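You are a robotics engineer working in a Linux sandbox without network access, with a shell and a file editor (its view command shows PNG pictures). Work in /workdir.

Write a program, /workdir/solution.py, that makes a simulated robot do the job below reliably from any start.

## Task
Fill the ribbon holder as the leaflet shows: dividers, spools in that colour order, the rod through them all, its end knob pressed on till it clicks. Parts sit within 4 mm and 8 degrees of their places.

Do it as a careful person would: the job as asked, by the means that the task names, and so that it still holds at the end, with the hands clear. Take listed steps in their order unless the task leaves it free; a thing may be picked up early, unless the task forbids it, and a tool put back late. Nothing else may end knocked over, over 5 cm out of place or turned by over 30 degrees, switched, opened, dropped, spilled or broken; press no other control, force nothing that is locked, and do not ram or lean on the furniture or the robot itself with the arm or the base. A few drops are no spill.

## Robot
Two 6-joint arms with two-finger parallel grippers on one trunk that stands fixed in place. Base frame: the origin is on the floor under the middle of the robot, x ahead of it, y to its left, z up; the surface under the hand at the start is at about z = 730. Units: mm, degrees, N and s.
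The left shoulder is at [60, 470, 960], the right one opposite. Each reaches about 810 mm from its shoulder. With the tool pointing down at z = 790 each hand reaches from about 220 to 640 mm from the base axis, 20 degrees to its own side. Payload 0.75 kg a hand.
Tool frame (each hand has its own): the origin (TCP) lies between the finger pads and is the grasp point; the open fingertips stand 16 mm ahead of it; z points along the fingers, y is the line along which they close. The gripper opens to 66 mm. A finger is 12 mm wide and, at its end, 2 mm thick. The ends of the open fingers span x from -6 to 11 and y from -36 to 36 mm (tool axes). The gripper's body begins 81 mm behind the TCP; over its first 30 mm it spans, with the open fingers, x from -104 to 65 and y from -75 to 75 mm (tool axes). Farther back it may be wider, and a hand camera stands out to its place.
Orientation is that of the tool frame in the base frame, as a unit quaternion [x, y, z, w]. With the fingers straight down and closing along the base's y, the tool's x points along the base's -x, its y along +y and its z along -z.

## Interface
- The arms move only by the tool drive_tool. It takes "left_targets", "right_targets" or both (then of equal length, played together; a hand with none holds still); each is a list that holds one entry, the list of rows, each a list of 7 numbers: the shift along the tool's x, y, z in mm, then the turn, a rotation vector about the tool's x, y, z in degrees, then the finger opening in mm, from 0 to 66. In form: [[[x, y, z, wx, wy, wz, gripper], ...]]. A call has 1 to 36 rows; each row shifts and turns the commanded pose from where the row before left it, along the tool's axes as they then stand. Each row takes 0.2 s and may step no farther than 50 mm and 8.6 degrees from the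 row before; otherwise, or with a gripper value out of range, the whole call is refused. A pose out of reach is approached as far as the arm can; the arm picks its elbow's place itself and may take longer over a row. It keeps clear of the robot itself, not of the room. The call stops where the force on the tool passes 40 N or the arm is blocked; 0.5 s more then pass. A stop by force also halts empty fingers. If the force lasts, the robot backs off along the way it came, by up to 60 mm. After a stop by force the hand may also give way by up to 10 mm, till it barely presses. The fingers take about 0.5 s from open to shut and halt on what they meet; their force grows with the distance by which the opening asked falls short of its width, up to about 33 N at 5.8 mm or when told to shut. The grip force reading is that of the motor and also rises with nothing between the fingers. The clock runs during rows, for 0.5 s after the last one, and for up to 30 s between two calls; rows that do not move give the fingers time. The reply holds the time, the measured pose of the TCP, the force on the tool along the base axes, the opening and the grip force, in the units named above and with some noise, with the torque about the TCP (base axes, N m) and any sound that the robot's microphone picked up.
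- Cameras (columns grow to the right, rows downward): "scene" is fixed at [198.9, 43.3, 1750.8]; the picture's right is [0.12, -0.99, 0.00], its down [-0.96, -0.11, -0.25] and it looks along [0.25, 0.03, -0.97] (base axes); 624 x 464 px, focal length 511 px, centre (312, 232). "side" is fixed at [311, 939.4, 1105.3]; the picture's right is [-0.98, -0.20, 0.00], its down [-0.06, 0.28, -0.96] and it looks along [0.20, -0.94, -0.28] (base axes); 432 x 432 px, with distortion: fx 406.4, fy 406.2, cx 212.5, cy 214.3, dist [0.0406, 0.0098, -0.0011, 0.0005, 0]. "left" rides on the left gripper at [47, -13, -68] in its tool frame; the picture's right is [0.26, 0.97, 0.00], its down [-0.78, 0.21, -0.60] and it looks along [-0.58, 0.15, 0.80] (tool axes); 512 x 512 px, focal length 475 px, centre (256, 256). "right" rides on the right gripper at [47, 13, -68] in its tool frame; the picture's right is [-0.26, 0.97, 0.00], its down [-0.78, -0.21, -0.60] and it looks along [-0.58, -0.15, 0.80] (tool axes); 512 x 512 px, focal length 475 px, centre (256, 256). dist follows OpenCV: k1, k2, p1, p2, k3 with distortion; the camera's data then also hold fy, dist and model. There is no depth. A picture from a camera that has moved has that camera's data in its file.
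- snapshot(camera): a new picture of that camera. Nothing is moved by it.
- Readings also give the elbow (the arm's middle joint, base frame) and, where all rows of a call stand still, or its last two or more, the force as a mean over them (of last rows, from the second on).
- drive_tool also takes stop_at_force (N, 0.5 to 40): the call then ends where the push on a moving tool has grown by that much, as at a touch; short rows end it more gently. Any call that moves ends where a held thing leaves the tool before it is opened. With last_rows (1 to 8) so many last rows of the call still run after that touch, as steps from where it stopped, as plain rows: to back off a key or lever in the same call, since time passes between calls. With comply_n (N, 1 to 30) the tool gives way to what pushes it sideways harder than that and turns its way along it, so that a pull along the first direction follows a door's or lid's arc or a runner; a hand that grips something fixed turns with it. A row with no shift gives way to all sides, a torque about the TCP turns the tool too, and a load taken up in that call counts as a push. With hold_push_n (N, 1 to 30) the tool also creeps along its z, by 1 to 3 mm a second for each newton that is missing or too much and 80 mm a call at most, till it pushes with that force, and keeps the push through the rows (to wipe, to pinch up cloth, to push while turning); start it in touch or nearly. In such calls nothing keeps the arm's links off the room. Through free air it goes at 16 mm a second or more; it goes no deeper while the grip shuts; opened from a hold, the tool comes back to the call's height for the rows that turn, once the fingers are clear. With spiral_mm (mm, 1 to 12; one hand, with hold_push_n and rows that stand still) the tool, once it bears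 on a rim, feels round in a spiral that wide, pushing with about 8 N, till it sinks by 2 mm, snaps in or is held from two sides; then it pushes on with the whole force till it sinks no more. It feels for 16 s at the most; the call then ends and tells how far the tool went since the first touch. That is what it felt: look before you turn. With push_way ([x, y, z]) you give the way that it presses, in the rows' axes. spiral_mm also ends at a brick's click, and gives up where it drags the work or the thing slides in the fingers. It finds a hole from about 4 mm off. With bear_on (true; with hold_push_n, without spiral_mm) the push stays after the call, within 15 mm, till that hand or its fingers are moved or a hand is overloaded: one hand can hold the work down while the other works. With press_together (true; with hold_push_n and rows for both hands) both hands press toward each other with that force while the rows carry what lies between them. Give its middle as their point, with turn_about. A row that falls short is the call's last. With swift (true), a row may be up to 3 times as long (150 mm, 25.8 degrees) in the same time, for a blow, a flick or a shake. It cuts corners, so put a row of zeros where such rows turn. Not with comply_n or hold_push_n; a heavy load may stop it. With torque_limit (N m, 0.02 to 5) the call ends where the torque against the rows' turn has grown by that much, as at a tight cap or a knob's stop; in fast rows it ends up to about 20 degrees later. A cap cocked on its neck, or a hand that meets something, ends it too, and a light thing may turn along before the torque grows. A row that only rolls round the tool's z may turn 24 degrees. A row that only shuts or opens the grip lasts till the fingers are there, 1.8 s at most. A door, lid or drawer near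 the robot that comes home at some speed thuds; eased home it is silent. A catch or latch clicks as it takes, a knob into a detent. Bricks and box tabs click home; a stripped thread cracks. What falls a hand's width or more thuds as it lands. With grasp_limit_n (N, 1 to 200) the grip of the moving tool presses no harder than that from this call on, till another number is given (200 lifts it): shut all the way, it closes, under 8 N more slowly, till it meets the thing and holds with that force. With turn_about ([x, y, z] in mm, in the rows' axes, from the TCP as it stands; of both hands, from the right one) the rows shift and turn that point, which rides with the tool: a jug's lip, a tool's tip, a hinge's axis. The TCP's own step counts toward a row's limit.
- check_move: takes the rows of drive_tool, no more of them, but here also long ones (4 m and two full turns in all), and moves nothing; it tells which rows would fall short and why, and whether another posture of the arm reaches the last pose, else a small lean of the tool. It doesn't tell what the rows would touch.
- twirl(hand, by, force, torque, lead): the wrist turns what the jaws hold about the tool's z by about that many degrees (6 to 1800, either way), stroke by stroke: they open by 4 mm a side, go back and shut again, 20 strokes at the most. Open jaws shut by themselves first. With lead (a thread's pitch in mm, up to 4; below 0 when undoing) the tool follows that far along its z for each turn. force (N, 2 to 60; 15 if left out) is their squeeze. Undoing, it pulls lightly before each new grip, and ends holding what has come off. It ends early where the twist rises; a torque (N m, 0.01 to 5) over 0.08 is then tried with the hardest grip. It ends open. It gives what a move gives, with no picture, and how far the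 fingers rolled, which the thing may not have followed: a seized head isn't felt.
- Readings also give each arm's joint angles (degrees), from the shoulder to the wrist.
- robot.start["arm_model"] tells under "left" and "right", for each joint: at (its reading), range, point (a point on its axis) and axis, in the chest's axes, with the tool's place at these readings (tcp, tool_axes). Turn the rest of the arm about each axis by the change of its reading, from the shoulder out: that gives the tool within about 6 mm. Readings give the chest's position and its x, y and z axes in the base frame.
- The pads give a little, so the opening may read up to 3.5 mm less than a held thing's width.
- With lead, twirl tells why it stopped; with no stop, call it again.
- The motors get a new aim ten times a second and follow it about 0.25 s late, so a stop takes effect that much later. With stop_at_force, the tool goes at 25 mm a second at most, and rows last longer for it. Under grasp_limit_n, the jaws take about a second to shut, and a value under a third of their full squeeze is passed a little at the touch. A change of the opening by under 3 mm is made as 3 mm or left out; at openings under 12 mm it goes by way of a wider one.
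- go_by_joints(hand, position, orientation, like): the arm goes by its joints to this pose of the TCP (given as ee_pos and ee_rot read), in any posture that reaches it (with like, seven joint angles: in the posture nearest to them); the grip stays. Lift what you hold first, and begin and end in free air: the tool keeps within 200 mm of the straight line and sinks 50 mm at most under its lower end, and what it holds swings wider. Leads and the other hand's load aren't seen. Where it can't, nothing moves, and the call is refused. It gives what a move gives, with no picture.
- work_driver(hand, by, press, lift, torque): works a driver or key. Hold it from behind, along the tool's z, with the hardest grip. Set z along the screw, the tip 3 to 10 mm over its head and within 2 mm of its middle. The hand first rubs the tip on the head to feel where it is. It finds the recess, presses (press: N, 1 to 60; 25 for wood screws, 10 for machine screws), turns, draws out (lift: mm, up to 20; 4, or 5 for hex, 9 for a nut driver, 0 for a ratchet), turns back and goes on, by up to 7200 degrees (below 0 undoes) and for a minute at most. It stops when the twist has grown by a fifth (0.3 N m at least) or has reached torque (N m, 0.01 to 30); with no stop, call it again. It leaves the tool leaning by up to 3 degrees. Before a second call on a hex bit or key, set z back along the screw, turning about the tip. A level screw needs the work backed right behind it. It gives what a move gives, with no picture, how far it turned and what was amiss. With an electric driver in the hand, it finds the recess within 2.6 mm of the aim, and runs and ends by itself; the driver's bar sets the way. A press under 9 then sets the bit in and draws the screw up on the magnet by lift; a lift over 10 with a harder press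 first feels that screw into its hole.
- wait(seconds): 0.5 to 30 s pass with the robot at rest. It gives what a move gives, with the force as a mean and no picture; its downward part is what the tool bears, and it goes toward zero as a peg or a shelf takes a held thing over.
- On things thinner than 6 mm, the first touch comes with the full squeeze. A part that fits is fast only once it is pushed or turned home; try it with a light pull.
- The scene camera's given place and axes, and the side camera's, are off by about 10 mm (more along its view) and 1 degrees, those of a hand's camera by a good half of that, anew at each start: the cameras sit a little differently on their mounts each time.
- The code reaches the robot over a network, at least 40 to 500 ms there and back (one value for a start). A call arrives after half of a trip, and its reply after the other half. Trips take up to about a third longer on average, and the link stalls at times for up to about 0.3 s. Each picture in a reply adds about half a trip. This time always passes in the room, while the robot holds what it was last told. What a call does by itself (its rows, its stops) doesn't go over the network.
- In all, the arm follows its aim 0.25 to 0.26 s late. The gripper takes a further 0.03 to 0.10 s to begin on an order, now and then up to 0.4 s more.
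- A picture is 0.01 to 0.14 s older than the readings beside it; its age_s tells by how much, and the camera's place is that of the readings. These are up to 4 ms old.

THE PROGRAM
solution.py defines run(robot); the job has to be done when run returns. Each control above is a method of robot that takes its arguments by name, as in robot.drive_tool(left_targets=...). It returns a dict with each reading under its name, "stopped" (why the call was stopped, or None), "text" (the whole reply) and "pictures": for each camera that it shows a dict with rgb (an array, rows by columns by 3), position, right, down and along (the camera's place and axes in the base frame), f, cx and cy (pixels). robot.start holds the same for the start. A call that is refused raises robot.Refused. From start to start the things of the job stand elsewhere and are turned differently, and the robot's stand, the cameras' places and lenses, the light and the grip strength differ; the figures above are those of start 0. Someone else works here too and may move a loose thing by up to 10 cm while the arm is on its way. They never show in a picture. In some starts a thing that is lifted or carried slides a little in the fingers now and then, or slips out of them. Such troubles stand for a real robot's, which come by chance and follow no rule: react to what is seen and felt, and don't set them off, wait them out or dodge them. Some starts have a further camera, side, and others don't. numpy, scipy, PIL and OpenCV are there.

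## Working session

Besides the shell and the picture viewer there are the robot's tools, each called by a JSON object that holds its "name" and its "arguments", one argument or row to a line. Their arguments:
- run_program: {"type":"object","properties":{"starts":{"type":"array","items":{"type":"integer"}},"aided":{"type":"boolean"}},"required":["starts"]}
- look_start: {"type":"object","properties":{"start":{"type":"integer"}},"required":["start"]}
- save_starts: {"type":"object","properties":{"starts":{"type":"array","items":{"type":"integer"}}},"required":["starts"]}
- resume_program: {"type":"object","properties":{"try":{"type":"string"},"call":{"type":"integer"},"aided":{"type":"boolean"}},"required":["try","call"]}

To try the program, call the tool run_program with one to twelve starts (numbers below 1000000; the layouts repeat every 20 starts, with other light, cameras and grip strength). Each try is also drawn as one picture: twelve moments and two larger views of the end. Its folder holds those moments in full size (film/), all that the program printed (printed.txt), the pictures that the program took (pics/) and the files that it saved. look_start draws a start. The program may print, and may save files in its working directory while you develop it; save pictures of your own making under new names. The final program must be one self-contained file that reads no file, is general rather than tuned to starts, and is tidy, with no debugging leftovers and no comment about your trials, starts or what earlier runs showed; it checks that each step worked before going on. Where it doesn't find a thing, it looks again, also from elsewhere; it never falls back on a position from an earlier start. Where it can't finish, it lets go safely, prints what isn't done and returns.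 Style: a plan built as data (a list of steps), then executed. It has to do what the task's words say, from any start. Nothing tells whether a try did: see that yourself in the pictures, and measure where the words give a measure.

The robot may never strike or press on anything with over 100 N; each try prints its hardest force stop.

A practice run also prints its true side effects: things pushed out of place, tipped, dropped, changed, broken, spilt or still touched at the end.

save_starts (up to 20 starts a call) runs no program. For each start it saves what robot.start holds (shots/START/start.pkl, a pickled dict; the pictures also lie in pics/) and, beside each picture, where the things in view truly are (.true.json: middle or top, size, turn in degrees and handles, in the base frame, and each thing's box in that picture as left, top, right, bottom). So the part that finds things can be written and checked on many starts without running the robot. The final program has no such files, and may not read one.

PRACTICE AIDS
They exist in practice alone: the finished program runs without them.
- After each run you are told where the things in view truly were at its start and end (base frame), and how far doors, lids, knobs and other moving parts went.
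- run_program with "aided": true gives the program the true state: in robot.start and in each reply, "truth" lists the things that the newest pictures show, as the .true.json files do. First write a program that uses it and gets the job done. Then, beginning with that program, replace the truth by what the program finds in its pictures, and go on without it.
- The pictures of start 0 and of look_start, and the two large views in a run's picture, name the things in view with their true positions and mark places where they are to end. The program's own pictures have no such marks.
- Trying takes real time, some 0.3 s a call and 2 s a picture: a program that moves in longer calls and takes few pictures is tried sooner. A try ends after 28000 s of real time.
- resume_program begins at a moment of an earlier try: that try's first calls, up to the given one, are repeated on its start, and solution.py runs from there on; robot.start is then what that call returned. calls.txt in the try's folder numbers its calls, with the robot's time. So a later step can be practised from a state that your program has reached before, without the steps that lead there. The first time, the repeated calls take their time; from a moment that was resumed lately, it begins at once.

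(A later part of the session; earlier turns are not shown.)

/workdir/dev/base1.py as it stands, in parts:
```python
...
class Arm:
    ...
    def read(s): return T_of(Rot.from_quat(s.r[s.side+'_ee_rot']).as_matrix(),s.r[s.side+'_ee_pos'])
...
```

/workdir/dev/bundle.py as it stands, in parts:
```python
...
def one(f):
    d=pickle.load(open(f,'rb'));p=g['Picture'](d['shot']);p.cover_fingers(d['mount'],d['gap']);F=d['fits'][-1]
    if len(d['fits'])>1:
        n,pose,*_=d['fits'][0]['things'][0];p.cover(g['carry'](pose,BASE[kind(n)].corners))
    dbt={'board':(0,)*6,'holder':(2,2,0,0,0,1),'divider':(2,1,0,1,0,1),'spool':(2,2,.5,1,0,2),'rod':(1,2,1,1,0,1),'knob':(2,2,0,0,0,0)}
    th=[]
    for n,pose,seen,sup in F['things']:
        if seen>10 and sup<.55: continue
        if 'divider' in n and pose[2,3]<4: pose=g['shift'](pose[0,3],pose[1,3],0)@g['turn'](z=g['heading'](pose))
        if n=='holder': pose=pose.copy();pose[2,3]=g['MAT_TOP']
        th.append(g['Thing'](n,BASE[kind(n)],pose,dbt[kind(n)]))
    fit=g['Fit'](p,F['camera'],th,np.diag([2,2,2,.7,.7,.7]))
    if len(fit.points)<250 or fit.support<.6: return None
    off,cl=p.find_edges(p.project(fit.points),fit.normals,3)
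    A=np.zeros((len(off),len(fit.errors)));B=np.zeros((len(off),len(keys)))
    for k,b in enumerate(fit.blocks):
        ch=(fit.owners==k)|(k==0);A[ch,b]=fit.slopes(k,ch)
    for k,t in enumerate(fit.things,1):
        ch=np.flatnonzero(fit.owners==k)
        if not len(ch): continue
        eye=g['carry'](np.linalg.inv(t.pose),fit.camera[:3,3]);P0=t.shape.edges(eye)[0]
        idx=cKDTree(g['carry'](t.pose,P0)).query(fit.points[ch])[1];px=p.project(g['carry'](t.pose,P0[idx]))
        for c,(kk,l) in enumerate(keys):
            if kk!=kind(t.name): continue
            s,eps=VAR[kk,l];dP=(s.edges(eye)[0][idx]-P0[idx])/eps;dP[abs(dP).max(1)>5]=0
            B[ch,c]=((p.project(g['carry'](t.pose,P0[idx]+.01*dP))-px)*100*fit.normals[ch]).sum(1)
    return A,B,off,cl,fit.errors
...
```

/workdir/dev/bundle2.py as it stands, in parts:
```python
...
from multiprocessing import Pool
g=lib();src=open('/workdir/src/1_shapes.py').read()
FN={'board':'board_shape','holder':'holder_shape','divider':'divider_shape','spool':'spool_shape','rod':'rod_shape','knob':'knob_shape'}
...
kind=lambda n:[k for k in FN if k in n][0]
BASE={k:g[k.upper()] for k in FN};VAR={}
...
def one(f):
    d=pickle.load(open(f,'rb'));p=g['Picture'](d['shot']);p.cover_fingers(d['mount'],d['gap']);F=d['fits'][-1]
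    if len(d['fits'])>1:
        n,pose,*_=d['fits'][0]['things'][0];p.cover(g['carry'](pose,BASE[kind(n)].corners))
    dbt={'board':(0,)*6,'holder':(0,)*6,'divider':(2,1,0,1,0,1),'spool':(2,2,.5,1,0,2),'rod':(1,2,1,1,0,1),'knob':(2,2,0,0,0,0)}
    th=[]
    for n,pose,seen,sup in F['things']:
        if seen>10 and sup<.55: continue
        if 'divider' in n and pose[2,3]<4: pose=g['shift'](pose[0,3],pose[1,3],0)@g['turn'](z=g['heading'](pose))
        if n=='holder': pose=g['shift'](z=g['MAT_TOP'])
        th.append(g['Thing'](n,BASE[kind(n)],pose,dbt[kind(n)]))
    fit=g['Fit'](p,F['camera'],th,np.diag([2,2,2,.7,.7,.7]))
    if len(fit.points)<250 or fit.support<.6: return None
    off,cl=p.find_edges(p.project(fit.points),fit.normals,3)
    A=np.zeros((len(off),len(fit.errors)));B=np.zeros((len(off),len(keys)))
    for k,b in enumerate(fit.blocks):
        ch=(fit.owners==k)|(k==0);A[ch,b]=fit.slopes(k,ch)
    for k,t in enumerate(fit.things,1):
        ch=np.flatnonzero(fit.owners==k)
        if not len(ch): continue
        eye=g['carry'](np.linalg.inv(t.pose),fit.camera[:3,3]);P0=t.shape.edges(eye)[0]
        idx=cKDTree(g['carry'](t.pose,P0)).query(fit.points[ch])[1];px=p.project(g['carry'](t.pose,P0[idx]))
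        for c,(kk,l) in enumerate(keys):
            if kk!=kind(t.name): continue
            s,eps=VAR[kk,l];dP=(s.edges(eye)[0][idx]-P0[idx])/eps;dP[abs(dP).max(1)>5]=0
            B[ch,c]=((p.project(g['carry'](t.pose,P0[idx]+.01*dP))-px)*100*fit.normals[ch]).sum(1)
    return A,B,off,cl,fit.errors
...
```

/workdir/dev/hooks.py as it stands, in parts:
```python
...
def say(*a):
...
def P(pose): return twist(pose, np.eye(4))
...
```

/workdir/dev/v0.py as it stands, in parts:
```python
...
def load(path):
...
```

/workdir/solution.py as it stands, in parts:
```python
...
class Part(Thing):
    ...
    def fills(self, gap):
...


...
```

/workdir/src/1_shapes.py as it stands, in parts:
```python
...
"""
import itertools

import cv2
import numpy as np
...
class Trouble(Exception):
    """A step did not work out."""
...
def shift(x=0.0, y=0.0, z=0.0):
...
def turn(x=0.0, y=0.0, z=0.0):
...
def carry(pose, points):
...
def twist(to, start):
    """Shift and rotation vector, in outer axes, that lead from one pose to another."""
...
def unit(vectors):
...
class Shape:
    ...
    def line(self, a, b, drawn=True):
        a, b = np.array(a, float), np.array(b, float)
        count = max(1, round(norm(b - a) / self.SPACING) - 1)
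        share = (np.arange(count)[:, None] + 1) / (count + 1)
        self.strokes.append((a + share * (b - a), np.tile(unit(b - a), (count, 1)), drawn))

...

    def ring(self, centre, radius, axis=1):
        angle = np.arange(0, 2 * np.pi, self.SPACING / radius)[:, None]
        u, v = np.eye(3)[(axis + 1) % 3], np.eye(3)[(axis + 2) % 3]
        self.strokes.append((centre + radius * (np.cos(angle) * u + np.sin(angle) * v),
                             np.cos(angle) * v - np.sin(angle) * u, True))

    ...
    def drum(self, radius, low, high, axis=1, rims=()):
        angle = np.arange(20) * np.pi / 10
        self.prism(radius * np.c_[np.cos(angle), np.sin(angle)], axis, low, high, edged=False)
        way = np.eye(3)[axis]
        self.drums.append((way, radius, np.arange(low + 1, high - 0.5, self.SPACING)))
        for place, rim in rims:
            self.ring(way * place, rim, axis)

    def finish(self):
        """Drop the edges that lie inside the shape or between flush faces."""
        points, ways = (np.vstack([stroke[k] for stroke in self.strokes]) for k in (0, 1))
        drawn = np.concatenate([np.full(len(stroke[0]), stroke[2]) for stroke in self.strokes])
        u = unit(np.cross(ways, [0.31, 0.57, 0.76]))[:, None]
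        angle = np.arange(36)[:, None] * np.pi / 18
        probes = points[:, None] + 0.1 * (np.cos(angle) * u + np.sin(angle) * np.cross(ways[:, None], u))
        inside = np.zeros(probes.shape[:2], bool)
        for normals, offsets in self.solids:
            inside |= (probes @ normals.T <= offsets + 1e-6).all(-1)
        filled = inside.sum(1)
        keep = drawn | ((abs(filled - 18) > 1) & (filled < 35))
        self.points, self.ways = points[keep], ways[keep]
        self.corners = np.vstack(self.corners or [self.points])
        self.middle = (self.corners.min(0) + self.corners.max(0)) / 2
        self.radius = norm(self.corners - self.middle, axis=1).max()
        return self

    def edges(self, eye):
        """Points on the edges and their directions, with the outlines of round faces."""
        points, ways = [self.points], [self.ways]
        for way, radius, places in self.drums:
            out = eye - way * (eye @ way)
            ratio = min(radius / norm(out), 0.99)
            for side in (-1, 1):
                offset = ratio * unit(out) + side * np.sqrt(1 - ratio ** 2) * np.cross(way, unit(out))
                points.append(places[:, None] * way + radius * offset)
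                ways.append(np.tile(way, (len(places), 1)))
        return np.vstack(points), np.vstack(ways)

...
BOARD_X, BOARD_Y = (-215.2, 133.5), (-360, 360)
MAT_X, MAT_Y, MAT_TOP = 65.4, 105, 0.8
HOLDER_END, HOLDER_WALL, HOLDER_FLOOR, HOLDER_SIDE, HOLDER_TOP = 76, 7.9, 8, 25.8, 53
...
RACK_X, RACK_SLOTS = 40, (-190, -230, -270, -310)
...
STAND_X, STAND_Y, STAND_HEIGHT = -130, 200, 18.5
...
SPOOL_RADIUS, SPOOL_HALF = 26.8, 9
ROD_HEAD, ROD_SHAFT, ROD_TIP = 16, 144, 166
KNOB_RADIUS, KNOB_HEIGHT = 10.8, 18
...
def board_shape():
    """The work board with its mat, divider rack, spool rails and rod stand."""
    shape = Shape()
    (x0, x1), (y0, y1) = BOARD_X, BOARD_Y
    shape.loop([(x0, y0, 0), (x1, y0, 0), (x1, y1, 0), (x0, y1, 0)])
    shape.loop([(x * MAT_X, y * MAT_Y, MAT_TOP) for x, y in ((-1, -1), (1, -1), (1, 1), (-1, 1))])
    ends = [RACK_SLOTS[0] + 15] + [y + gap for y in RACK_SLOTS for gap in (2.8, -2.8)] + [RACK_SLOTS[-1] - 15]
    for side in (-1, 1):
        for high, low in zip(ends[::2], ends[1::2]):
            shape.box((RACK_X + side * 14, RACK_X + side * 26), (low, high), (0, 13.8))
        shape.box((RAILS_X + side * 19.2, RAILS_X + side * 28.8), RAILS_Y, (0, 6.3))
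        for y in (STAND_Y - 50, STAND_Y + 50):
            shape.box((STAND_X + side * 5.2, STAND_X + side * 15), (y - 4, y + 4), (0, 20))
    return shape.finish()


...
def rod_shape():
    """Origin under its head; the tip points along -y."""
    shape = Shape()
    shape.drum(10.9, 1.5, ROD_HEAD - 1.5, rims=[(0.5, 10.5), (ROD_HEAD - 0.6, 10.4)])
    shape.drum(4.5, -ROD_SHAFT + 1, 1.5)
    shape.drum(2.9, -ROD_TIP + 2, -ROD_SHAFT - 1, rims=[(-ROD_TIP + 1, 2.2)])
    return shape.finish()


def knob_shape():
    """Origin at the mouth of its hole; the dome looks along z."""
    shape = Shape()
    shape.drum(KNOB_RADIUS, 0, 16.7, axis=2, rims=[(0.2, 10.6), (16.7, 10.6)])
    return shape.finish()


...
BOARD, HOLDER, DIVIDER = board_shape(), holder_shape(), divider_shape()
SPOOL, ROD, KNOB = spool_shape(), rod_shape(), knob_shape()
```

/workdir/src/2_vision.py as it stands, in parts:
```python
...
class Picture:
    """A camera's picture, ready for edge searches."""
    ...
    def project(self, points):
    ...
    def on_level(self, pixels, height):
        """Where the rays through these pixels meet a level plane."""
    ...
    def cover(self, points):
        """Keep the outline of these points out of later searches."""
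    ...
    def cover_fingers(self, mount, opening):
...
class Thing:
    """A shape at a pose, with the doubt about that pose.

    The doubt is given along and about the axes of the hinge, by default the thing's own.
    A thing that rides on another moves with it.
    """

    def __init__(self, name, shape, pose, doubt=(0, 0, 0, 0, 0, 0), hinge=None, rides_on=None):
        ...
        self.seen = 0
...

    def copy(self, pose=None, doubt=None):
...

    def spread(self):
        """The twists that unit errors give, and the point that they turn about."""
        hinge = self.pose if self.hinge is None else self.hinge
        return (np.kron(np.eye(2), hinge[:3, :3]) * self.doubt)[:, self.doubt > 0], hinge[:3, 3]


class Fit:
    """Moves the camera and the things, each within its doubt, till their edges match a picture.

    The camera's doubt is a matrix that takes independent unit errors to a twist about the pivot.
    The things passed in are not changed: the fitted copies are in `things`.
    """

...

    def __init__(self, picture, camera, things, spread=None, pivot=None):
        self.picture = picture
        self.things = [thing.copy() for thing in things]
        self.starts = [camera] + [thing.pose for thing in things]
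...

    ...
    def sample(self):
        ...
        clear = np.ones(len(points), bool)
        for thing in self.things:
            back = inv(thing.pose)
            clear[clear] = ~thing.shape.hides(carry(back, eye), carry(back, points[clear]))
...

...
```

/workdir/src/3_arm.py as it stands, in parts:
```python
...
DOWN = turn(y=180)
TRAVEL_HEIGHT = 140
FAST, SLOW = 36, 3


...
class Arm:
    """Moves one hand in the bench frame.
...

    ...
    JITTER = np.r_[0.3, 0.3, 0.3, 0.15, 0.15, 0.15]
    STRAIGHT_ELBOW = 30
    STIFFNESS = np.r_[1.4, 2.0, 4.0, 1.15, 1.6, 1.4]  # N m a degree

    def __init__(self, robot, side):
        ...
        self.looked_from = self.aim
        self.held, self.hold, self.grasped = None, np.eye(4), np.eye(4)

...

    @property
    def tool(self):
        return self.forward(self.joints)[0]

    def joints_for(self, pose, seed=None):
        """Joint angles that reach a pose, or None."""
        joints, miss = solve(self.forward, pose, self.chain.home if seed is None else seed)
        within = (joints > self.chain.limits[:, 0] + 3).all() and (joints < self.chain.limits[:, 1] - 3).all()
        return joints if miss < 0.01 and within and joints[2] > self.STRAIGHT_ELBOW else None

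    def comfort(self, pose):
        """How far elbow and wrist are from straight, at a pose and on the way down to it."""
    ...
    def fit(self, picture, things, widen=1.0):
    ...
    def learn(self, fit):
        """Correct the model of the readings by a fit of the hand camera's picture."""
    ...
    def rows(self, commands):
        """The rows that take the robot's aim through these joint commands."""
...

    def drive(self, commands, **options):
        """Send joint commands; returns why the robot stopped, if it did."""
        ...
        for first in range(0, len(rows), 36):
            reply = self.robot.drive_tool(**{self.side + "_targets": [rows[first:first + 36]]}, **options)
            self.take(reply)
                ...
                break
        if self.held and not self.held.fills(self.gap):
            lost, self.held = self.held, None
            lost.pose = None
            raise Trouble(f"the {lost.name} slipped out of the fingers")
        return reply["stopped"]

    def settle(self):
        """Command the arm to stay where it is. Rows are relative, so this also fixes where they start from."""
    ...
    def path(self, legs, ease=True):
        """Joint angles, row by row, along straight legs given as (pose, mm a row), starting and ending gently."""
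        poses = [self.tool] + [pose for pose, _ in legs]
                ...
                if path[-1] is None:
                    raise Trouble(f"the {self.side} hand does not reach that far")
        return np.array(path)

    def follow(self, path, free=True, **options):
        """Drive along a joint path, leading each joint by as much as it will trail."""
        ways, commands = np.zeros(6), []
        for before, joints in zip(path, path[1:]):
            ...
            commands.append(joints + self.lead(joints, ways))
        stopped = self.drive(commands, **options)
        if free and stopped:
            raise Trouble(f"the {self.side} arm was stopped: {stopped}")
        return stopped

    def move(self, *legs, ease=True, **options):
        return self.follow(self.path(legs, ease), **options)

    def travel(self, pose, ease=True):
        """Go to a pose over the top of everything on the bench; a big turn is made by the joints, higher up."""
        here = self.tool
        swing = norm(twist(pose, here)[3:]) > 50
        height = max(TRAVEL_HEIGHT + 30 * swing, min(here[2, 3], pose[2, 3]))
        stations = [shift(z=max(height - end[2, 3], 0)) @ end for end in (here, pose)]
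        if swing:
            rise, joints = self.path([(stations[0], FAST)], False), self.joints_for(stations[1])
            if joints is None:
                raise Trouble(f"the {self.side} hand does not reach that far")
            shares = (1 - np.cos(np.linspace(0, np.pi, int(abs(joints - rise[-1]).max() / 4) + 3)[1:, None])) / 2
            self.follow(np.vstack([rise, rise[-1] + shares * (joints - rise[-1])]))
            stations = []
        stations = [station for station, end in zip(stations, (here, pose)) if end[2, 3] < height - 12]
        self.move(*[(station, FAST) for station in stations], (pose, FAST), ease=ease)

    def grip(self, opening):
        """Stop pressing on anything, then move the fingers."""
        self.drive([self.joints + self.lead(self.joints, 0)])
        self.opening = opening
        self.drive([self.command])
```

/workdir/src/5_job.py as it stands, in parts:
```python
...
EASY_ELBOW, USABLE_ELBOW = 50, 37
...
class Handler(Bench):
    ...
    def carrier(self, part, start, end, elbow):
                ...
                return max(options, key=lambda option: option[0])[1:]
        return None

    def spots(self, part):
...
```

View /workdir/tmp/a.png

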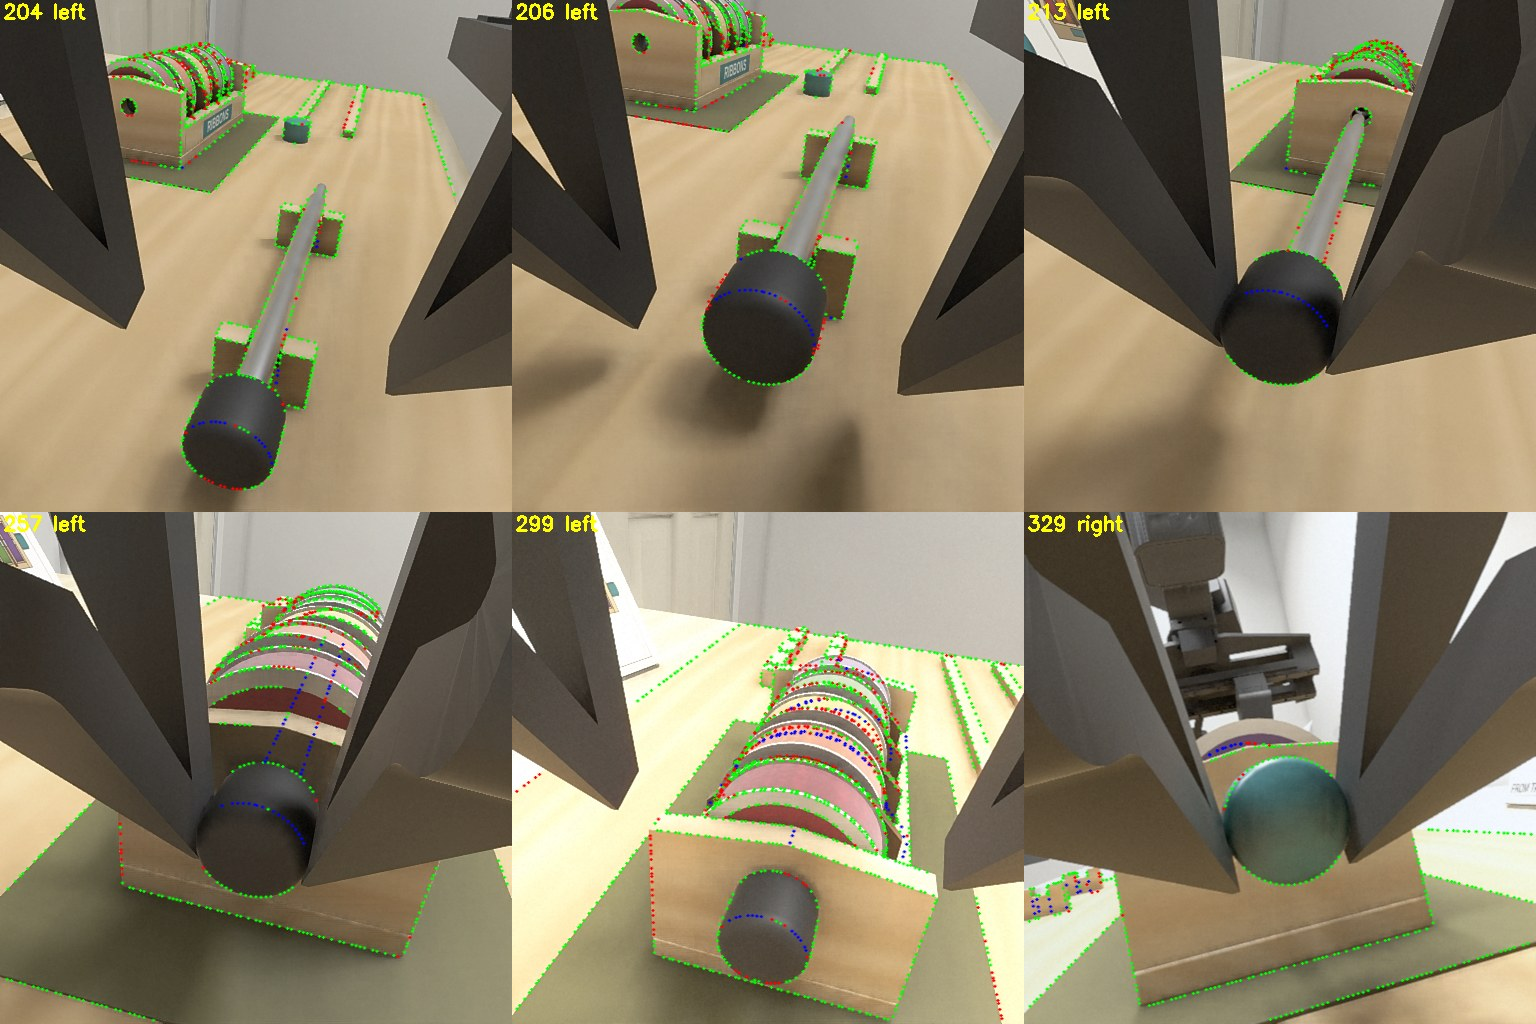

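```bash
cd /workdir; python3 -c "
import json,glob
d=json.load(open(glob.glob('shots/3/pics/*scene*.true.json')[0]))
print([k for k in d])
for t in [v for v in d.values() if isinstance(v,list)][0]: print({k:v for k,v in t.items() if k!='box'})
" | cut -c1-260 | awk 'NR<=2||NR>9'; cat dev/par2.json; python3 - <<'E'
import pickle,numpy as np,glob
np.set_printoptions(suppress=True,precision=1,linewidth=200)
for f in ['020_start10/k204','020_start10/k206','018_start3/k299','018_start3/k320','018_start3/k322']:
    d=pickle.load(open('/workdir/runs/'+f+'.pkl','rb'))
    print(f,[(n,p[:3,3]) for n,p,*_ in d['fits'][-1]['things'] if n in('rod','holder')])
E
```

```text
['time_s', 'things']
{'name': 'ribbon spool', 'centre': [330.0, -125.0, 765.0], 'size': [53.0, 53.0, 18.0], 'yaw': 0.0, 'tilt': 90, 'foot_top_z': [739.0, 792.0]}
{'name': 'divider', 'centre': [480.0, -288.0, 759.0], 'size': [4.0, 62.0, 41.0], 'yaw': -90.0, 'tilt': 0, 'foot_top_z': [739.0, 780.0]}
{'name': 'spool rod', 'centre': [310.0, 224.0, 757.0], 'size': [22.0, 22.0, 182.0], 'yaw': -179.0, 'tilt': 90, 'foot_top_z': [746.0, 768.0]}
{'name': 'end knob', 'centre': [354.0, -19.0, 748.0], 'size': [22.0, 22.0, 18.0], 'yaw': -73.0, 'tilt': 0, 'foot_top_z': [739.0, 757.0]}
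{'name': 'ribbon holder', 'centre': [440.0, 22.0, 767.0], 'size': [152.0, 72.0, 53.0], 'yaw': -90.0, 'tilt': 0, 'foot_top_z': [740.0, 793.0]}
{'name': 'ribbon work board', 'centre': [400.0, 22.0, 744.0], 'size': [720.0, 350.0, 29.0], 'yaw': -90.0, 'tilt': 0, 'foot_top_z': [730.0, 759.0]}
{'name': 'ribbon holder leaflet', 'centre': [738.0, 3.0, 863.0], 'size': [420.0, 193.0, 265.0], 'yaw': -103.0, 'tilt': 0, 'foot_top_z': [730.0, 995.0]}
{"board": ["BOARD_X.0", "BOARD_X.1", "MAT_X", "MAT_Y", "MAT_TOP", "2.8", "14", "26", "13.8", "19.2", "29", "6.3", "RAILS_Y.0", "RAILS_Y.1", "RAILS_X", "5.2", "20"], "holder": ["36", "47.6", "HOLDER_TOP", "HOLDER_END", "HOLDER_WALL", "HOLDER_FLOOR", "HOLDER_SIDE", "31.9", "28", "2.6", "HOLE_HEIGHT", "5.4", "3.6"], "divider": ["30.9", "29.7", "20", "DIVIDER_HEIGHT", "1.95", "27", "6.2"], "spool": ["SPOOL_RADIUS", "SPOOL_HALF", "25.8", "22.9", "15", "7.9"], "knob": ["KNOB_RADIUS", "16.7", "10.6"]}020_start10/k204 [('holder', array([ 1.5, -1.1,  0.8])), ('rod', array([-130.3,  277.6,   20.8]))]
020_start10/k206 [('holder', array([ 1.8, -1.8,  0.8])), ('rod', array([-130.3,  277.7,   20.1]))]
018_start3/k299 [('holder', array([ 1.7, -3.3,  0.8])), ('rod', array([ 3.1, 75.6, 37.4]))]
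018_start3/k320 [('holder', array([ 1.8, -3.1,  0.8])), ('rod', array([ 2.8, 76.9, 37.5]))]
018_start3/k322 [('holder', array([ 2. , -3.1,  0.8])), ('rod', array([ 3.2, 76. , 36.6]))]
```

```bash
cd /workdir; python3 - <<'E'
s=open('src/1_shapes.py').read()
s=s.replace("ROD_HEAD, ROD_SHAFT, ROD_TIP = 16, 144, 166","ROD_SHAFT, ROD_TIP = 142, 164")
s=s.replace("shape.drum(10.9, 1.5, ROD_HEAD - 1.5, rims=[(0.5, 10.5), (ROD_HEAD - 0.6, 10.4)])","shape.drum(10.9, 1.5, 16, rims=[(0.4, 10.5), (16.7, 10.6)])")
s=s.replace("(y - 4, y + 4), (0, 20))","(y - 4.0, y + 4.0), (0, 20))")
open('src/1_shapes.py','w').write(s)
s=open('dev/bundle2.py').read()
s=s.replace("par2.json","par3.json").replace("'holder':(0,)*6","'holder':(2,2,0,0,0,1)").replace("'rod':(1,2,1,1,0,1)","'rod':(.5,.3,.05,0.05,0,1)")
s=s.replace("if n=='holder': pose=g['shift'](z=g['MAT_TOP'])","""if n=='rod':
            if pose[1,3]>200: pose=g['shift'](-130,275,18.5)
            else: pose=F['things'][1][1]@g['shift'](0,76,34.6)""")
s=s.replace("th.append(g['Thing'](n,BASE[kind(n)],pose,dbt[kind(n)]))","th.append(g['Thing'](n,BASE[kind(n)],pose,dbt[kind(n)],rides_on='holder' if n=='rod' and pose[1,3]<200 else None))").replace("ch=(fit.owners==k)|(k==0)","ch=fit.moves[k,fit.owners]")
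open('dev/bundle3.py','w').write(s)
import json
json.dump({"board":["STAND_X","STAND_Y","50","4.0","15","5.2","20"],"holder":["36","47.9","HOLDER_TOP","HOLE_HEIGHT","5.4","3.6"],"rod":["10.9","0.4","10.5","16.7","10.6","4.5","2.9","ROD_TIP"]},open('dev/par3.json','w'))
E
ls runs/016_start3/k*.pkl | head -5; python3 dev/bundle3.py '020_start10/k20[46].pkl' '016_start3/k24[0-4].pkl' '018_start3/k299.pkl' '018_start3/k32[02].pkl'; python3 dev/bundle3.py '020_start10/k2[0-6]*.pkl' '016_start3/k*.pkl' '018_start3/k[23][0-39]*.pkl' | tail -4
```

```text
runs/016_start3/k241.pkl
runs/016_start3/k243.pkl
runs/016_start3/k248.pkl
runs/016_start3/k250.pkl
runs/016_start3/k252.pkl
7 7
inliers 0.858
inliers 0.873
inliers 0.873
inliers 0.873
inliers 0.873
inliers 0.870
inliers 0.869
inliers 0.868
board STAND_X-0.16(0.11) STAND_Y-0.60(0.23) 50+0.39(0.07) 4.0-0.01(0.05) 15+0.06(0.03) 5.2+0.13(0.04) 20+0.05(0.07)
holder 36+0.35(0.03) 47.9+0.13(0.04) HOLDER_TOP+0.09(0.04) HOLE_HEIGHT+0.13(0.13) 5.4-0.22(0.09) 3.6+0.00(1.50)
rod 10.9+0.16(0.02) 0.4-0.21(0.19) 10.5+0.14(0.04) 16.7-0.34(0.18) 10.6+0.08(0.04) 4.5+0.08(0.02) 2.9+0.22(0.15) ROD_TIP-0.00(1.50)
inliers 0.860
board STAND_X-0.11(0.09) STAND_Y-0.39(0.20) 50+0.33(0.07) 4.0-0.05(0.04) 15+0.04(0.03) 5.2+0.13(0.03) 20-0.05(0.05)
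holder 36+0.28(0.01) 47.9+0.16(0.02) HOLDER_TOP+0.14(0.02) HOLE_HEIGHT+0.17(0.10) 5.4-0.19(0.07) 3.6+0.00(1.50)
rod 10.9+0.14(0.02) 0.4-0.03(0.19) 10.5+0.14(0.04) 16.7-0.22(0.18) 10.6+0.06(0.04) 4.5+0.07(0.02) 2.9+0.21(0.15) ROD_TIP-0.00(1.50)
```

```bash
cd /workdir; cp -r src tmp/src_020; python3 - <<'E'
def sub(path,*pairs):
    s=open(path).read()
    for a,b in pairs:
        assert s.count(a)==1,(path,a,s.count(a))
        s=s.replace(a,b)
    open(path,'w').write(s)
sub('src/1_shapes.py',
("import itertools\n","import itertools\nfrom collections import namedtuple\n"),
("np.tile(unit(b - a), (count, 1)), drawn))","np.tile(unit(b - a), (count, 1)), np.zeros((count, 3)), drawn))"),
('''    def ring(self, centre, radius, axis=1):
''','''    def ring(self, centre, radius, axis=1, flush=True):
        """A circle. One that lies flush in a face is of no use when that face is seen at a graze."""
'''),
("np.cos(angle) * v - np.sin(angle) * u, True))","np.cos(angle) * v - np.sin(angle) * u, np.tile(flush * np.eye(3)[axis], (len(angle), 1)), True))"),
("self.ring(way * place, rim, axis)","self.ring(way * place, rim, axis, flush=rim < 0.9 * radius)"),
("points, ways = (np.vstack([stroke[k] for stroke in self.strokes]) for k in (0, 1))","points, ways, faces = (np.vstack([stroke[k] for stroke in self.strokes]) for k in range(3))"),
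("np.full(len(stroke[0]), stroke[2])","np.full(len(stroke[0]), stroke[3])"),
("self.points, self.ways = points[keep], ways[keep]","self.points, self.ways, self.faces = points[keep], ways[keep], faces[keep]"),
("        points, ways = [self.points], [self.ways]\n","        plain = abs((unit(eye - self.points) * self.faces).sum(1)) >= 0.22 * self.faces.sum(1)\n        points, ways = [self.points[plain]], [self.ways[plain]]\n"),
("shape.drum(10.9, 1.5, 16, rims=[(0.4, 10.5), (16.7, 10.6)])","shape.drum(11, 1.5, 16, rims=[(0.4, 10.6), (16.5, 10.7)])"),
("(y - 4.0, y + 4.0)","(y - 4, y + 4)"),
("rims=[(0.2, 10.6), (16.7, 10.6)])","rims=[(-0.1, 3.4), (0.2, 10.6), (16.7, 10.6)])"),
)
sub('src/2_vision.py',
("The doubt is given along and about the axes of the hinge, by default the thing's own.","The doubt is given along and about the axes of the hinge, by default the bench's at the thing's origin."),
("hinge = self.pose if self.hinge is None else self.hinge","hinge = shift(*self.pose[:3, 3]) if self.hinge is None else self.hinge"),
("    The things passed in are not changed: the fitted copies are in `things`.\n","    The things passed in are not changed: the fitted copies are in `things`. Screens only hide.\n"),
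("spread=None, pivot=None):\n        self.picture = picture\n","spread=None, pivot=None, screens=()):\n        self.picture, self.screens = picture, screens\n"),
("        for thing in self.things:\n            back = inv","        for thing in (*self.things, *self.screens):\n            back = inv"),
)
s=open('src/3_arm.py').read()
old_travel=s[s.index('    def travel(self'):s.index('    def grip(self')]
sub('src/3_arm.py',
("STRAIGHT_ELBOW = 30","STRAIGHT_ELBOW = 22"),
("FAST, SLOW = 36, 3\n","FAST = 36  # mm a row\nEASY_ELBOW, USABLE_ELBOW = 50, 37\n"),
("        within = (joints >","        if seed is None:\n            joints = (joints + 180) % 360 - 180\n        within = (joints >"),
("self.held, self.hold, self.grasped = None, np.eye(4), np.eye(4)","self.held, self.width, self.hold, self.grasped = None, 0, np.eye(4), np.eye(4)"),
('''        if self.held and not self.held.fills(self.gap):
            lost, self.held = self.held, None
            lost.pose = None
''','''        if self.held and not self.pinches(self.width):
            lost, self.held = self.held, None
            lost.pose, lost.last_pose = None, self.tool @ self.hold
'''),
('''    def joints_for(self''','''    def pinches(self, width):
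        return width - min(4, width * 0.6) < self.gap < width + 2

    def joints_for(self'''),
('''        """Joint angles, row by row, along straight legs given as (pose, mm a row), starting and ending gently."""''',
 '''        """Joint angles, row by row, along straight legs given as (pose, mm a row); None if out of reach."""'''),
('''                    raise Trouble(f"the {self.side} hand does not reach that far")
        return np.array(path)''','''                    return None
        return np.array(path)'''),
('''    def follow(self, path, free=True, **options):
        """Drive along a joint path, leading each joint by as much as it will trail."""
''','''    def follow(self, path, free=True):
        """Drive along a joint path, leading each joint by as much as it will trail."""
        if path is None:
            raise Trouble(f"the {self.side} hand does not reach that far")
'''),
("stopped = self.drive(commands, **options)","stopped = self.drive(commands)"),
("        return stopped\n\n    def move(self, *legs, ease=True, **options):\n        return self.follow(self.path(legs, ease), **options)","\n    def move(self, *legs, ease=True, free=True):\n        self.follow(self.path(legs, ease), free)"),
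("def drive(self, commands, **options):","def drive(self, commands):"),
("[rows[first:first + 36]]}, **options)","[rows[first:first + 36]]})"),
(old_travel,'''    def travel(self, pose, ease=True):
        """Go to a pose over the top of everything on the bench: straight if that can be, else by the joints."""
        here = self.tool
        height = max(TRAVEL_HEIGHT, min(here[2, 3], pose[2, 3]))
        stations = [shift(z=height - end[2, 3]) @ end for end in (here, pose) if end[2, 3] < height - 12]
        path = self.path([(station, FAST) for station in (*stations, pose)], ease)
        if path is None or norm(twist(pose, here)[3:]) > 50:
            self.follow(self.swing(pose))
            path = self.path([(pose, FAST)], ease)
        self.follow(path)

    def swing(self, pose):
        """A joint path that rises and then swings to high above a pose, or None."""
        for height in range(TRAVEL_HEIGHT + 30, TRAVEL_HEIGHT - 21, -10):
            start, end = (shift(z=max(height - end[2, 3], 0)) @ end for end in (self.tool, pose))
            rise, joints = self.path([(start, FAST)], False), self.joints_for(end)
            if rise is not None and joints is not None:
                angles = np.linspace(0, np.pi, int(abs(joints - rise[-1]).max() / 4) + 3)[1:, None]
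                return np.vstack([rise, rise[-1] + (1 - np.cos(angles)) / 2 * (joints - rise[-1])])
        return None

'''),
("        self.opening = opening\n","        self.opening = min(opening, 66)\n"),
)
E
cat > src/4_bench.py <<'E'

# ------------------------------------------------------------------ the bench

BOARD_HEIGHT, BOARD_THICKNESS = 739, 9
WOOD = np.array([210, 175, 125.0])
# Hue, its leeway, and the ranges of saturation and brightness, once the board is balanced to WOOD.
COLOURS = {
    "red": (355, 11, 0.45, 1, 0.25, 1), "orange": (19, 6, 0.6, 1, 0.52, 1), "yellow": (46, 6, 0.58, 1, 0.45, 1),
    "green": (92, 20, 0.3, 1, 0.2, 1), "purple": (272, 25, 0.22, 1, 0.18, 1), "teal": (187, 18, 0.22, 1, 0.2, 1),
    "brown": (22, 10, 0.3, 0.75, 0.1, 0.45), "black": (0, 180, 0, 0.25, 0, 0.33),
}
# The poses in which each kind of part can rest on the board's origin, the usual one first.
RESTS = {
    DIVIDER: [np.eye(4), shift(0, 20, 2) @ turn(x=90)],
    SPOOL: [shift(z=SPOOL_RADIUS), shift(z=SPOOL_HALF) @ turn(x=90)],
    ROD: [shift(0, 73, 11) @ turn(x=2.8)],
    KNOB: [np.eye(4), shift(-9, 0, KNOB_RADIUS) @ turn(y=90), shift(z=KNOB_HEIGHT) @ turn(y=180)],
}
LEVEL_DOUBT, LEANING_DOUBT = np.r_[1.5, 1.5, 0, 0, 0, 2], np.r_[1.5, 1.5, 1.5, 2, 2, 2]


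class Part(Thing):
    """A loose thing. Its pose is None while its place is not known."""

    def __init__(self, name, shape, colour, doubt=LEVEL_DOUBT):
        super().__init__(name, shape, None, doubt)
        self.colour, self.last_pose = colour, None
        self.mark = np.array([0, 9.0, 0]) if shape is ROD else shape.middle  # the middle of what is coloured

    def lose(self):
        self.pose, self.last_pose, self.rides_on = None, self.pose, None


def find_mat(picture):
    """The pose, in the base frame, of the dark mat that frames the holder."""
    step, margin = 4, 35
    spots = np.stack(np.meshgrid(np.arange(0, 900, step), np.arange(-700, 700, step), BOARD_HEIGHT,
                                 indexing="ij"), -1)[:, :, 0]
    top = cv2.remap(cv2.GaussianBlur(np.log(picture.light[..., 0] + 400), (0, 0), 1),
                    np.float32(picture.project(spots)), None, cv2.INTER_LINEAR, borderMode=cv2.BORDER_REPLICATE)
    patch = spots[:2 * margin + 1, :2 * margin + 1] - spots[margin, margin]
    found = []
    for angle in range(-90, 90, 4):
        x, y, _ = np.moveaxis(abs(carry(turn(z=-angle), patch)), -1, 0)
        dark = (x < MAT_X) & (y < MAT_Y) & ((x > 40) | (y > HOLDER_END + 4))
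        likeness = cv2.matchTemplate(top, np.float32(~dark), cv2.TM_CCOEFF_NORMED)
        row, column = np.unravel_index(likeness.argmax(), likeness.shape)
        found.append((likeness[row, column], shift(*spots[row + margin, column + margin]) @ turn(z=angle)))
    return max(found, key=lambda entry: entry[0])[1]


def off_board(points):
    """How far points lie outside the board's outline."""
    return np.maximum(abs(points[..., 0] - np.mean(BOARD_X)) - np.ptp(BOARD_X) / 2, abs(points[..., 1]) - BOARD_Y[1])


def blobs(picture, colour, height, beyond=0):
    """Patches of a colour on the board or so far beyond it, the largest first, each as points at this height."""
    pixels = np.stack(np.meshgrid(*map(np.arange, picture.size)), -1)
    spots = picture.on_level(pixels, height)
    outside, clear = off_board(spots), picture.covered == 0
    board = picture.rgb[(outside < 0) & clear]
    if len(board) < 2000:
        return []
    wood = np.median(board[board[:, 0] >= np.percentile(board[:, 0], 30)], axis=0)
    hue, saturation, value = cv2.split(cv2.cvtColor(np.float32(picture.rgb * WOOD / wood / 255), cv2.COLOR_RGB2HSV))
    centre, leeway, pale, rich, dark, bright = COLOURS[colour]
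    mask = (abs((hue - centre + 180) % 360 - 180) <= leeway) & (saturation >= pale) & (saturation <= rich)
    mask &= (value >= dark) & (np.minimum(value, 1) <= bright) & clear & (outside < beyond)
    count, labels = cv2.connectedComponents(cv2.dilate(np.uint8(mask), np.ones((3, 3), np.uint8)))
    area = (norm(spots - picture.camera[:3, 3], axis=-1) / picture.focal[0]) ** 2 * mask
    sizes = np.bincount(labels.ravel(), area.ravel(), count)
    return [spots[(labels == k) & mask] for k in np.argsort(-sizes) if sizes[k] > 40]


def identify(part, picture, point, screens):
    """How a part lies near a point: the best of fits that start from its rests and from tilted poses."""
    patches = [patch.mean(0) for patch in blobs(picture, part.colour, point[2], 150)]
    pixel = picture.project(next((patch for patch in patches if norm(patch - point) < 40), point))
    floor = -BOARD_THICKNESS * (off_board(point) > 0)
    step = 15 if part.shape is ROD else 30
    rests = RESTS[part.shape]
    tilts = {ROD: (0,), KNOB: (), SPOOL: (35, 65), DIVIDER: (30, 60)}[part.shape]
    level = [(rest, floor, (4, 4, 0, 0, 0, step / 2)) for rest in rests]
    raised = [(turn(x=tilt) @ rest, 10, (5, 5, 7, 12, 12, step / 2))
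              for tilt, rest in [*((0, rest) for rest in rests), *((tilt, rests[0]) for tilt in tilts)]]
    guesses = [Thing(part.name, part.shape, part.last_pose, 3 * LEANING_DOUBT)] if part.last_pose is not None else []
    for (rest, height, doubt), angle in itertools.product(level + raised, range(0, 360, step)):
        pose = turn(z=angle) @ rest
        mark = carry(pose, part.mark)
        place = picture.on_level(pixel, mark[2] + height)
        guesses.append(Thing(part.name, part.shape, shift(*place - mark) @ pose, doubt, shift(*place)))
    camera = picture.camera

    def refit(guess):
        return Fit(picture, camera, [guess], screens=screens).things[0]

    def merit(thing):
        return thing.seen * (thing.support - 0.5) * (0.85 if thing.doubt[2] else 1)

    best = sorted(map(refit, guesses), key=merit)[-8:]
    return max((refit(thing.copy(doubt=LEANING_DOUBT if thing.doubt[2] else LEVEL_DOUBT)) for thing in best), key=merit)


class Bench:
    """Both arms, and what is known about the things on the board."""

    def __init__(self, robot):
        self.robot = robot
        self.left, self.right = self.arms = Arm(robot, "left"), Arm(robot, "right")
        self.board = Thing("board", BOARD, np.eye(4))
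        self.holder = Thing("holder", HOLDER, shift(z=MAT_TOP), (1, 1, 0, 0, 0, 0.7))
        self.dividers = [Part(f"divider {k + 1}", DIVIDER, "brown", (1, 0.7, 0, 0, 0, 1)) for k in range(4)]
        self.spools = {colour: Part(f"{colour} spool", SPOOL, colour)
                       for colour in ("red", "orange", "yellow", "green", "purple")}
        self.rod = Part("rod", ROD, "black", (0.7, 2, 0.3, 0.2, 0, 0.5))
        self.knob = Part("knob", KNOB, "teal")
        self.parts = [*self.dividers, *self.spools.values(), self.rod, self.knob]
        self.overhead = None
        self.slants = itertools.cycle((0, 50, -50))

    def loose(self):
        """The parts that are neither in the holder nor in a hand."""
        return [part for part in self.parts if not part.rides_on and all(arm.held is not part for arm in self.arms)]

    def lying(self):
        """The things whose place is known and that no hand holds."""
        held = [arm.held for arm in self.arms]
        return [self.board, self.holder] + [part for part in self.parts if part.pose is not None and part not in held]

    def park(self, arm):
        """Take a hand to its own side, out of the other's way and out of the scene camera's view."""
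        rest = arm.base @ shift(270, 500 if arm is self.left else -500, BOARD_HEIGHT + 240) @ DOWN
        if norm(rest[:3, 3] - arm.tool[:3, 3]) > 50:
            arm.travel(rest, ease=False)
            arm.settle()

    def make_way(self, arm):
        self.park(self.right if arm is self.left else self.left)

    # With the scene camera.

    def scene_picture(self):
        for arm in self.arms:
            self.park(arm)
        picture = Picture(self.robot.snapshot(camera="scene")["pictures"]["scene"])
        if self.overhead is not None:
            picture.camera = self.overhead
        return picture

    def find_board(self):
        picture = self.scene_picture()
        mat = find_mat(picture)
        things = [self.board, self.holder.copy(doubt=(4, 4, 0, 0, 0, 4))]
        fit = max((Fit(picture, inv(mat @ turn(z=angle)) @ picture.given, things,
                       np.diag([5, 5, 15, 1, 1, 2.5]), np.zeros(3)) for angle in (0, 180)), key=lambda f: f.matches)
        if fit.support < 0.6:
            raise Trouble("the work board was not found")
        picture.camera = self.overhead = fit.camera
        self.holder.pose = fit.things[1].pose
        pixels = picture.project([(0, 0, 0), (0, 300, 0), (0, -300, 0)])
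        picture.camera = picture.given
        middle, left, right = picture.on_level(pixels, BOARD_HEIGHT)
        for arm in self.arms:
            arm.base = inv(shift(*middle) @ turn(z=np.degrees(np.arctan2(*(left - right)[:2] * [-1, 1]))))
        picture.camera = self.overhead
        for divider, y in zip(self.dividers, RACK_SLOTS):
            divider.pose = shift(RACK_X, y)
        self.rod.pose = shift(STAND_X, STAND_Y + 75, STAND_HEIGHT)
        for part, height in [*((spool, 40) for spool in self.spools.values()), (self.knob, 14)]:
            for patch in blobs(picture, part.colour, height)[:1]:
                part.pose = shift(*patch.mean(0)[:2]) @ RESTS[part.shape][0]
        fit = Fit(picture, self.overhead, [thing.copy(doubt=thing.doubt * [3, 3, 0, 0, 0, 1]) for thing in self.lying()])
        for thing, fitted in zip(self.lying(), fit.things):
            thing.pose = fitted.pose

    def find_holder(self, picture):
        """Follow the holder, and what is in it, if it has been moved."""
        things = [self.holder] + [part for part in self.lying() if part.rides_on]
        screens = [thing for thing in self.lying() if thing not in things]

        def fit_from(x, y, doubt):
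            guesses = [thing.copy(shift(x, y) @ thing.pose, doubt if thing is self.holder else np.zeros(6))
                       for thing in things]
            return Fit(picture, self.overhead, guesses, screens=screens)

        fit = fit_from(0, 0, (3, 3, 0, 0, 0, 2))
        if fit.things[0].support < 0.75:
            fit = max([fit] + [fit_from(x, y, (18, 18, 0, 0, 0, 12)) for x, y in
                               itertools.product(range(-90, 91, 45), repeat=2)], key=lambda f: f.things[0].support)
        say('find_holder', P(fit.things[0].pose), fit.things[0].support)  #dev
        if fit.things[0].support < 0.55:
            raise Trouble("the holder was not found")
        if norm(twist(fit.things[0].pose, self.holder.pose)) > 3:
            for thing, fitted in zip(things, fit.things):
                thing.pose = fitted.pose

    def survey(self):
        """Look from above whether the holder and the loose parts are where they were, and search for the rest."""
        picture = self.scene_picture()
        self.find_holder(picture)
        for part in self.loose():
            if part.pose is not None:
                mark = carry(part.pose, part.mark)
                if not any(norm(patch - mark, axis=1).min() < 20 for patch in blobs(picture, part.colour, mark[2], 150)):
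                    part.lose()
        for part in self.loose():
            if part.pose is None:
                self.locate(part, picture)

    def cover_parts(self, picture):
        for part in self.lying()[2:]:
            picture.cover(carry(part.pose, part.shape.corners))

    def locate(self, part, scene):
        """Look with a hand camera at each patch of a part's colour, till the part is made out."""
        self.cover_parts(scene)
        patches = blobs(scene, part.colour, 15)[:2] + blobs(scene, part.colour, 15, 150)[:3]
        points = [patch.mean(0) for patch in patches]
        if part.last_pose is not None:
            points.append(np.r_[carry(part.last_pose, part.mark)[:2], 15])
        for k, point in enumerate(points):
            if any(norm(point - earlier) < 25 for earlier in points[:k]):
                continue
            arm = min(self.arms, key=lambda arm: norm(point - arm.shoulder) + 300 * bool(arm.held))
            for _ in range(2):
                view = self.vantage(arm, point, 230 if part.shape is ROD else 160, next(self.slants))
                if view is None:
                    continue
                self.make_way(arm)
                arm.travel(view)
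                picture = self.look(arm)
                self.cover_parts(picture)
                found = identify(part, picture, point, self.lying())
                say('LOCATE', part.name, point, P(found.pose), found.seen, '%.2f' % found.support, found.doubt[2])  #dev
                if found.seen > 25 and found.support > 0.7:
                    part.pose, part.doubt = found.pose, found.doubt
                    return

    # With the hand cameras.

    def vantage(self, arm, point, distance, slant=0):
        """A pose within reach from which the hand camera looks at a point, or None."""
        bearing = np.degrees(np.arctan2(*(point - arm.shoulder)[1::-1]))
        for extra, lean in itertools.product((0, 40, 80, 130), (0, 10, 20)):
            pose = turn(z=bearing * 0.6 + slant) @ turn(y=-lean) @ DOWN
            camera = pose @ arm.mount
            pose = shift(*(point - camera[:3, 3] - (distance + extra) * camera[:3, 2])) @ pose
            if pose[2, 3] > HOLDER_TOP + 25 and arm.comfort(pose) > USABLE_ELBOW:
                return pose
        return None

    def look(self, arm, focus=None, doubt=None):
        """Take a picture with a hand camera and bring the arm and all things in view up to date."""
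        picture = arm.picture()
        picture.cover_fingers(arm.mount, arm.gap)
        if arm.held:
            self.look_at_held(arm, picture)
            picture.cover(carry(arm.hold, arm.held.shape.corners))
        things = self.lying()
        guesses = [thing.copy(doubt=doubt if thing is focus else None) for thing in things]
        fit = arm.fit(picture, guesses)
        holder = fit.things[1]
        if fit.support < 0.6 or holder.seen > 30 and holder.support < 0.7:
            guesses[1].doubt = 4 * guesses[1].doubt
            wider = arm.fit(picture, guesses, 2.5 if fit.support < 0.6 else 1)
            fit = wider if wider.support > fit.support + 0.03 else fit
        trusted = fit.support > 0.55 and fit.matches > 25
        if trusted:
            arm.learn(fit)
        self.adopt(things, fit, trusted)
        picture.camera = arm.tool @ arm.mount
        return picture

    def adopt(self, things, fit, trusted):
        """Take over the fitted poses of the things that were seen well."""
        holder = self.holder.pose
        for thing, fitted in zip(things, fit.things):
            thing.seen, thing.support = fitted.seen, fitted.support * trusted
            if thing.seen > 15 and thing.support > 0.5:
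                thing.pose = fitted.pose
            elif thing.rides_on:
                thing.pose = self.holder.pose @ inv(holder) @ thing.pose

    def look_at_held(self, arm, picture):
        """Find the held part between the fingertips, where it can rock and slide a little or, in a slip, a lot."""
        part = arm.held
        steady, slipped = (
            Fit(picture, arm.mount, [Thing(part.name, part.shape, arm.grasped, play, shift(z=13))]).things[0]
            for play in ((0.6, 0.3, 0.6, 2, 1.5, 0.7), (4, 0.4, 4, 3, 8, 1.5)))
        if slipped.support > max(steady.support + 0.12, 0.6) and slipped.seen > 0.6 * steady.seen:
            steady, arm.grasped = slipped, slipped.pose
        part.seen, part.support = steady.seen, steady.support
        if steady.support > 0.6:
            arm.hold = steady.pose

    def confirm(self, arm, thing, doubt=None):
        """Look, and make sure that this thing is where it is thought to be."""
        self.look(arm, thing, doubt)
        if thing.seen < 15 or thing.support < 0.5:
            if thing is not self.holder:
                thing.lose()
            raise Trouble(f"the {thing.name} is not where it was expected")
E
python3 - <<'E'
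s=open('/workdir/src/3_arm.py').read()
s=s.replace('''    def pinches(self''','''    @property
    def shoulder(self):
        return carry(self.base, self.chain.points[1])

    def pinches(self''')
open('/workdir/src/3_arm.py','w').write(s)
E
grep -h " look " runs/020_start*/dev.txt runs/015*/dev.txt | grep HELD | grep -o "holder:[0-9]*/[0-9.]*" | cut -d: -f2 | sort -t/ -k2 | head -12 | tr '\n' ' '; echo;  grep -h -B1 "over \[" runs/020_start*/dev.txt runs/015*/dev.txt | grep " look "| grep -v "holder:" | wc -l; grep -h -B1 "over \[" runs/020_start*/dev.txt runs/015*/dev.txt | grep -o "holder:[0-9]*/[0-9.]*" | cut -d: -f2 | sort -n | head -12 | tr '\n' ' '
```

```text
65/0.66 35/0.71 47/0.71 84/0.71 56/0.75 68/0.75 47/0.77 54/0.77 64/0.77 77/0.78 143/0.79 22/0.79 
1
16/0.81 22/0.79 29/0.83 30/0.83 35/0.71 35/0.94 37/0.88 42/0.85 52/0.86 54/0.77 56/0.75 62/0.85 
```

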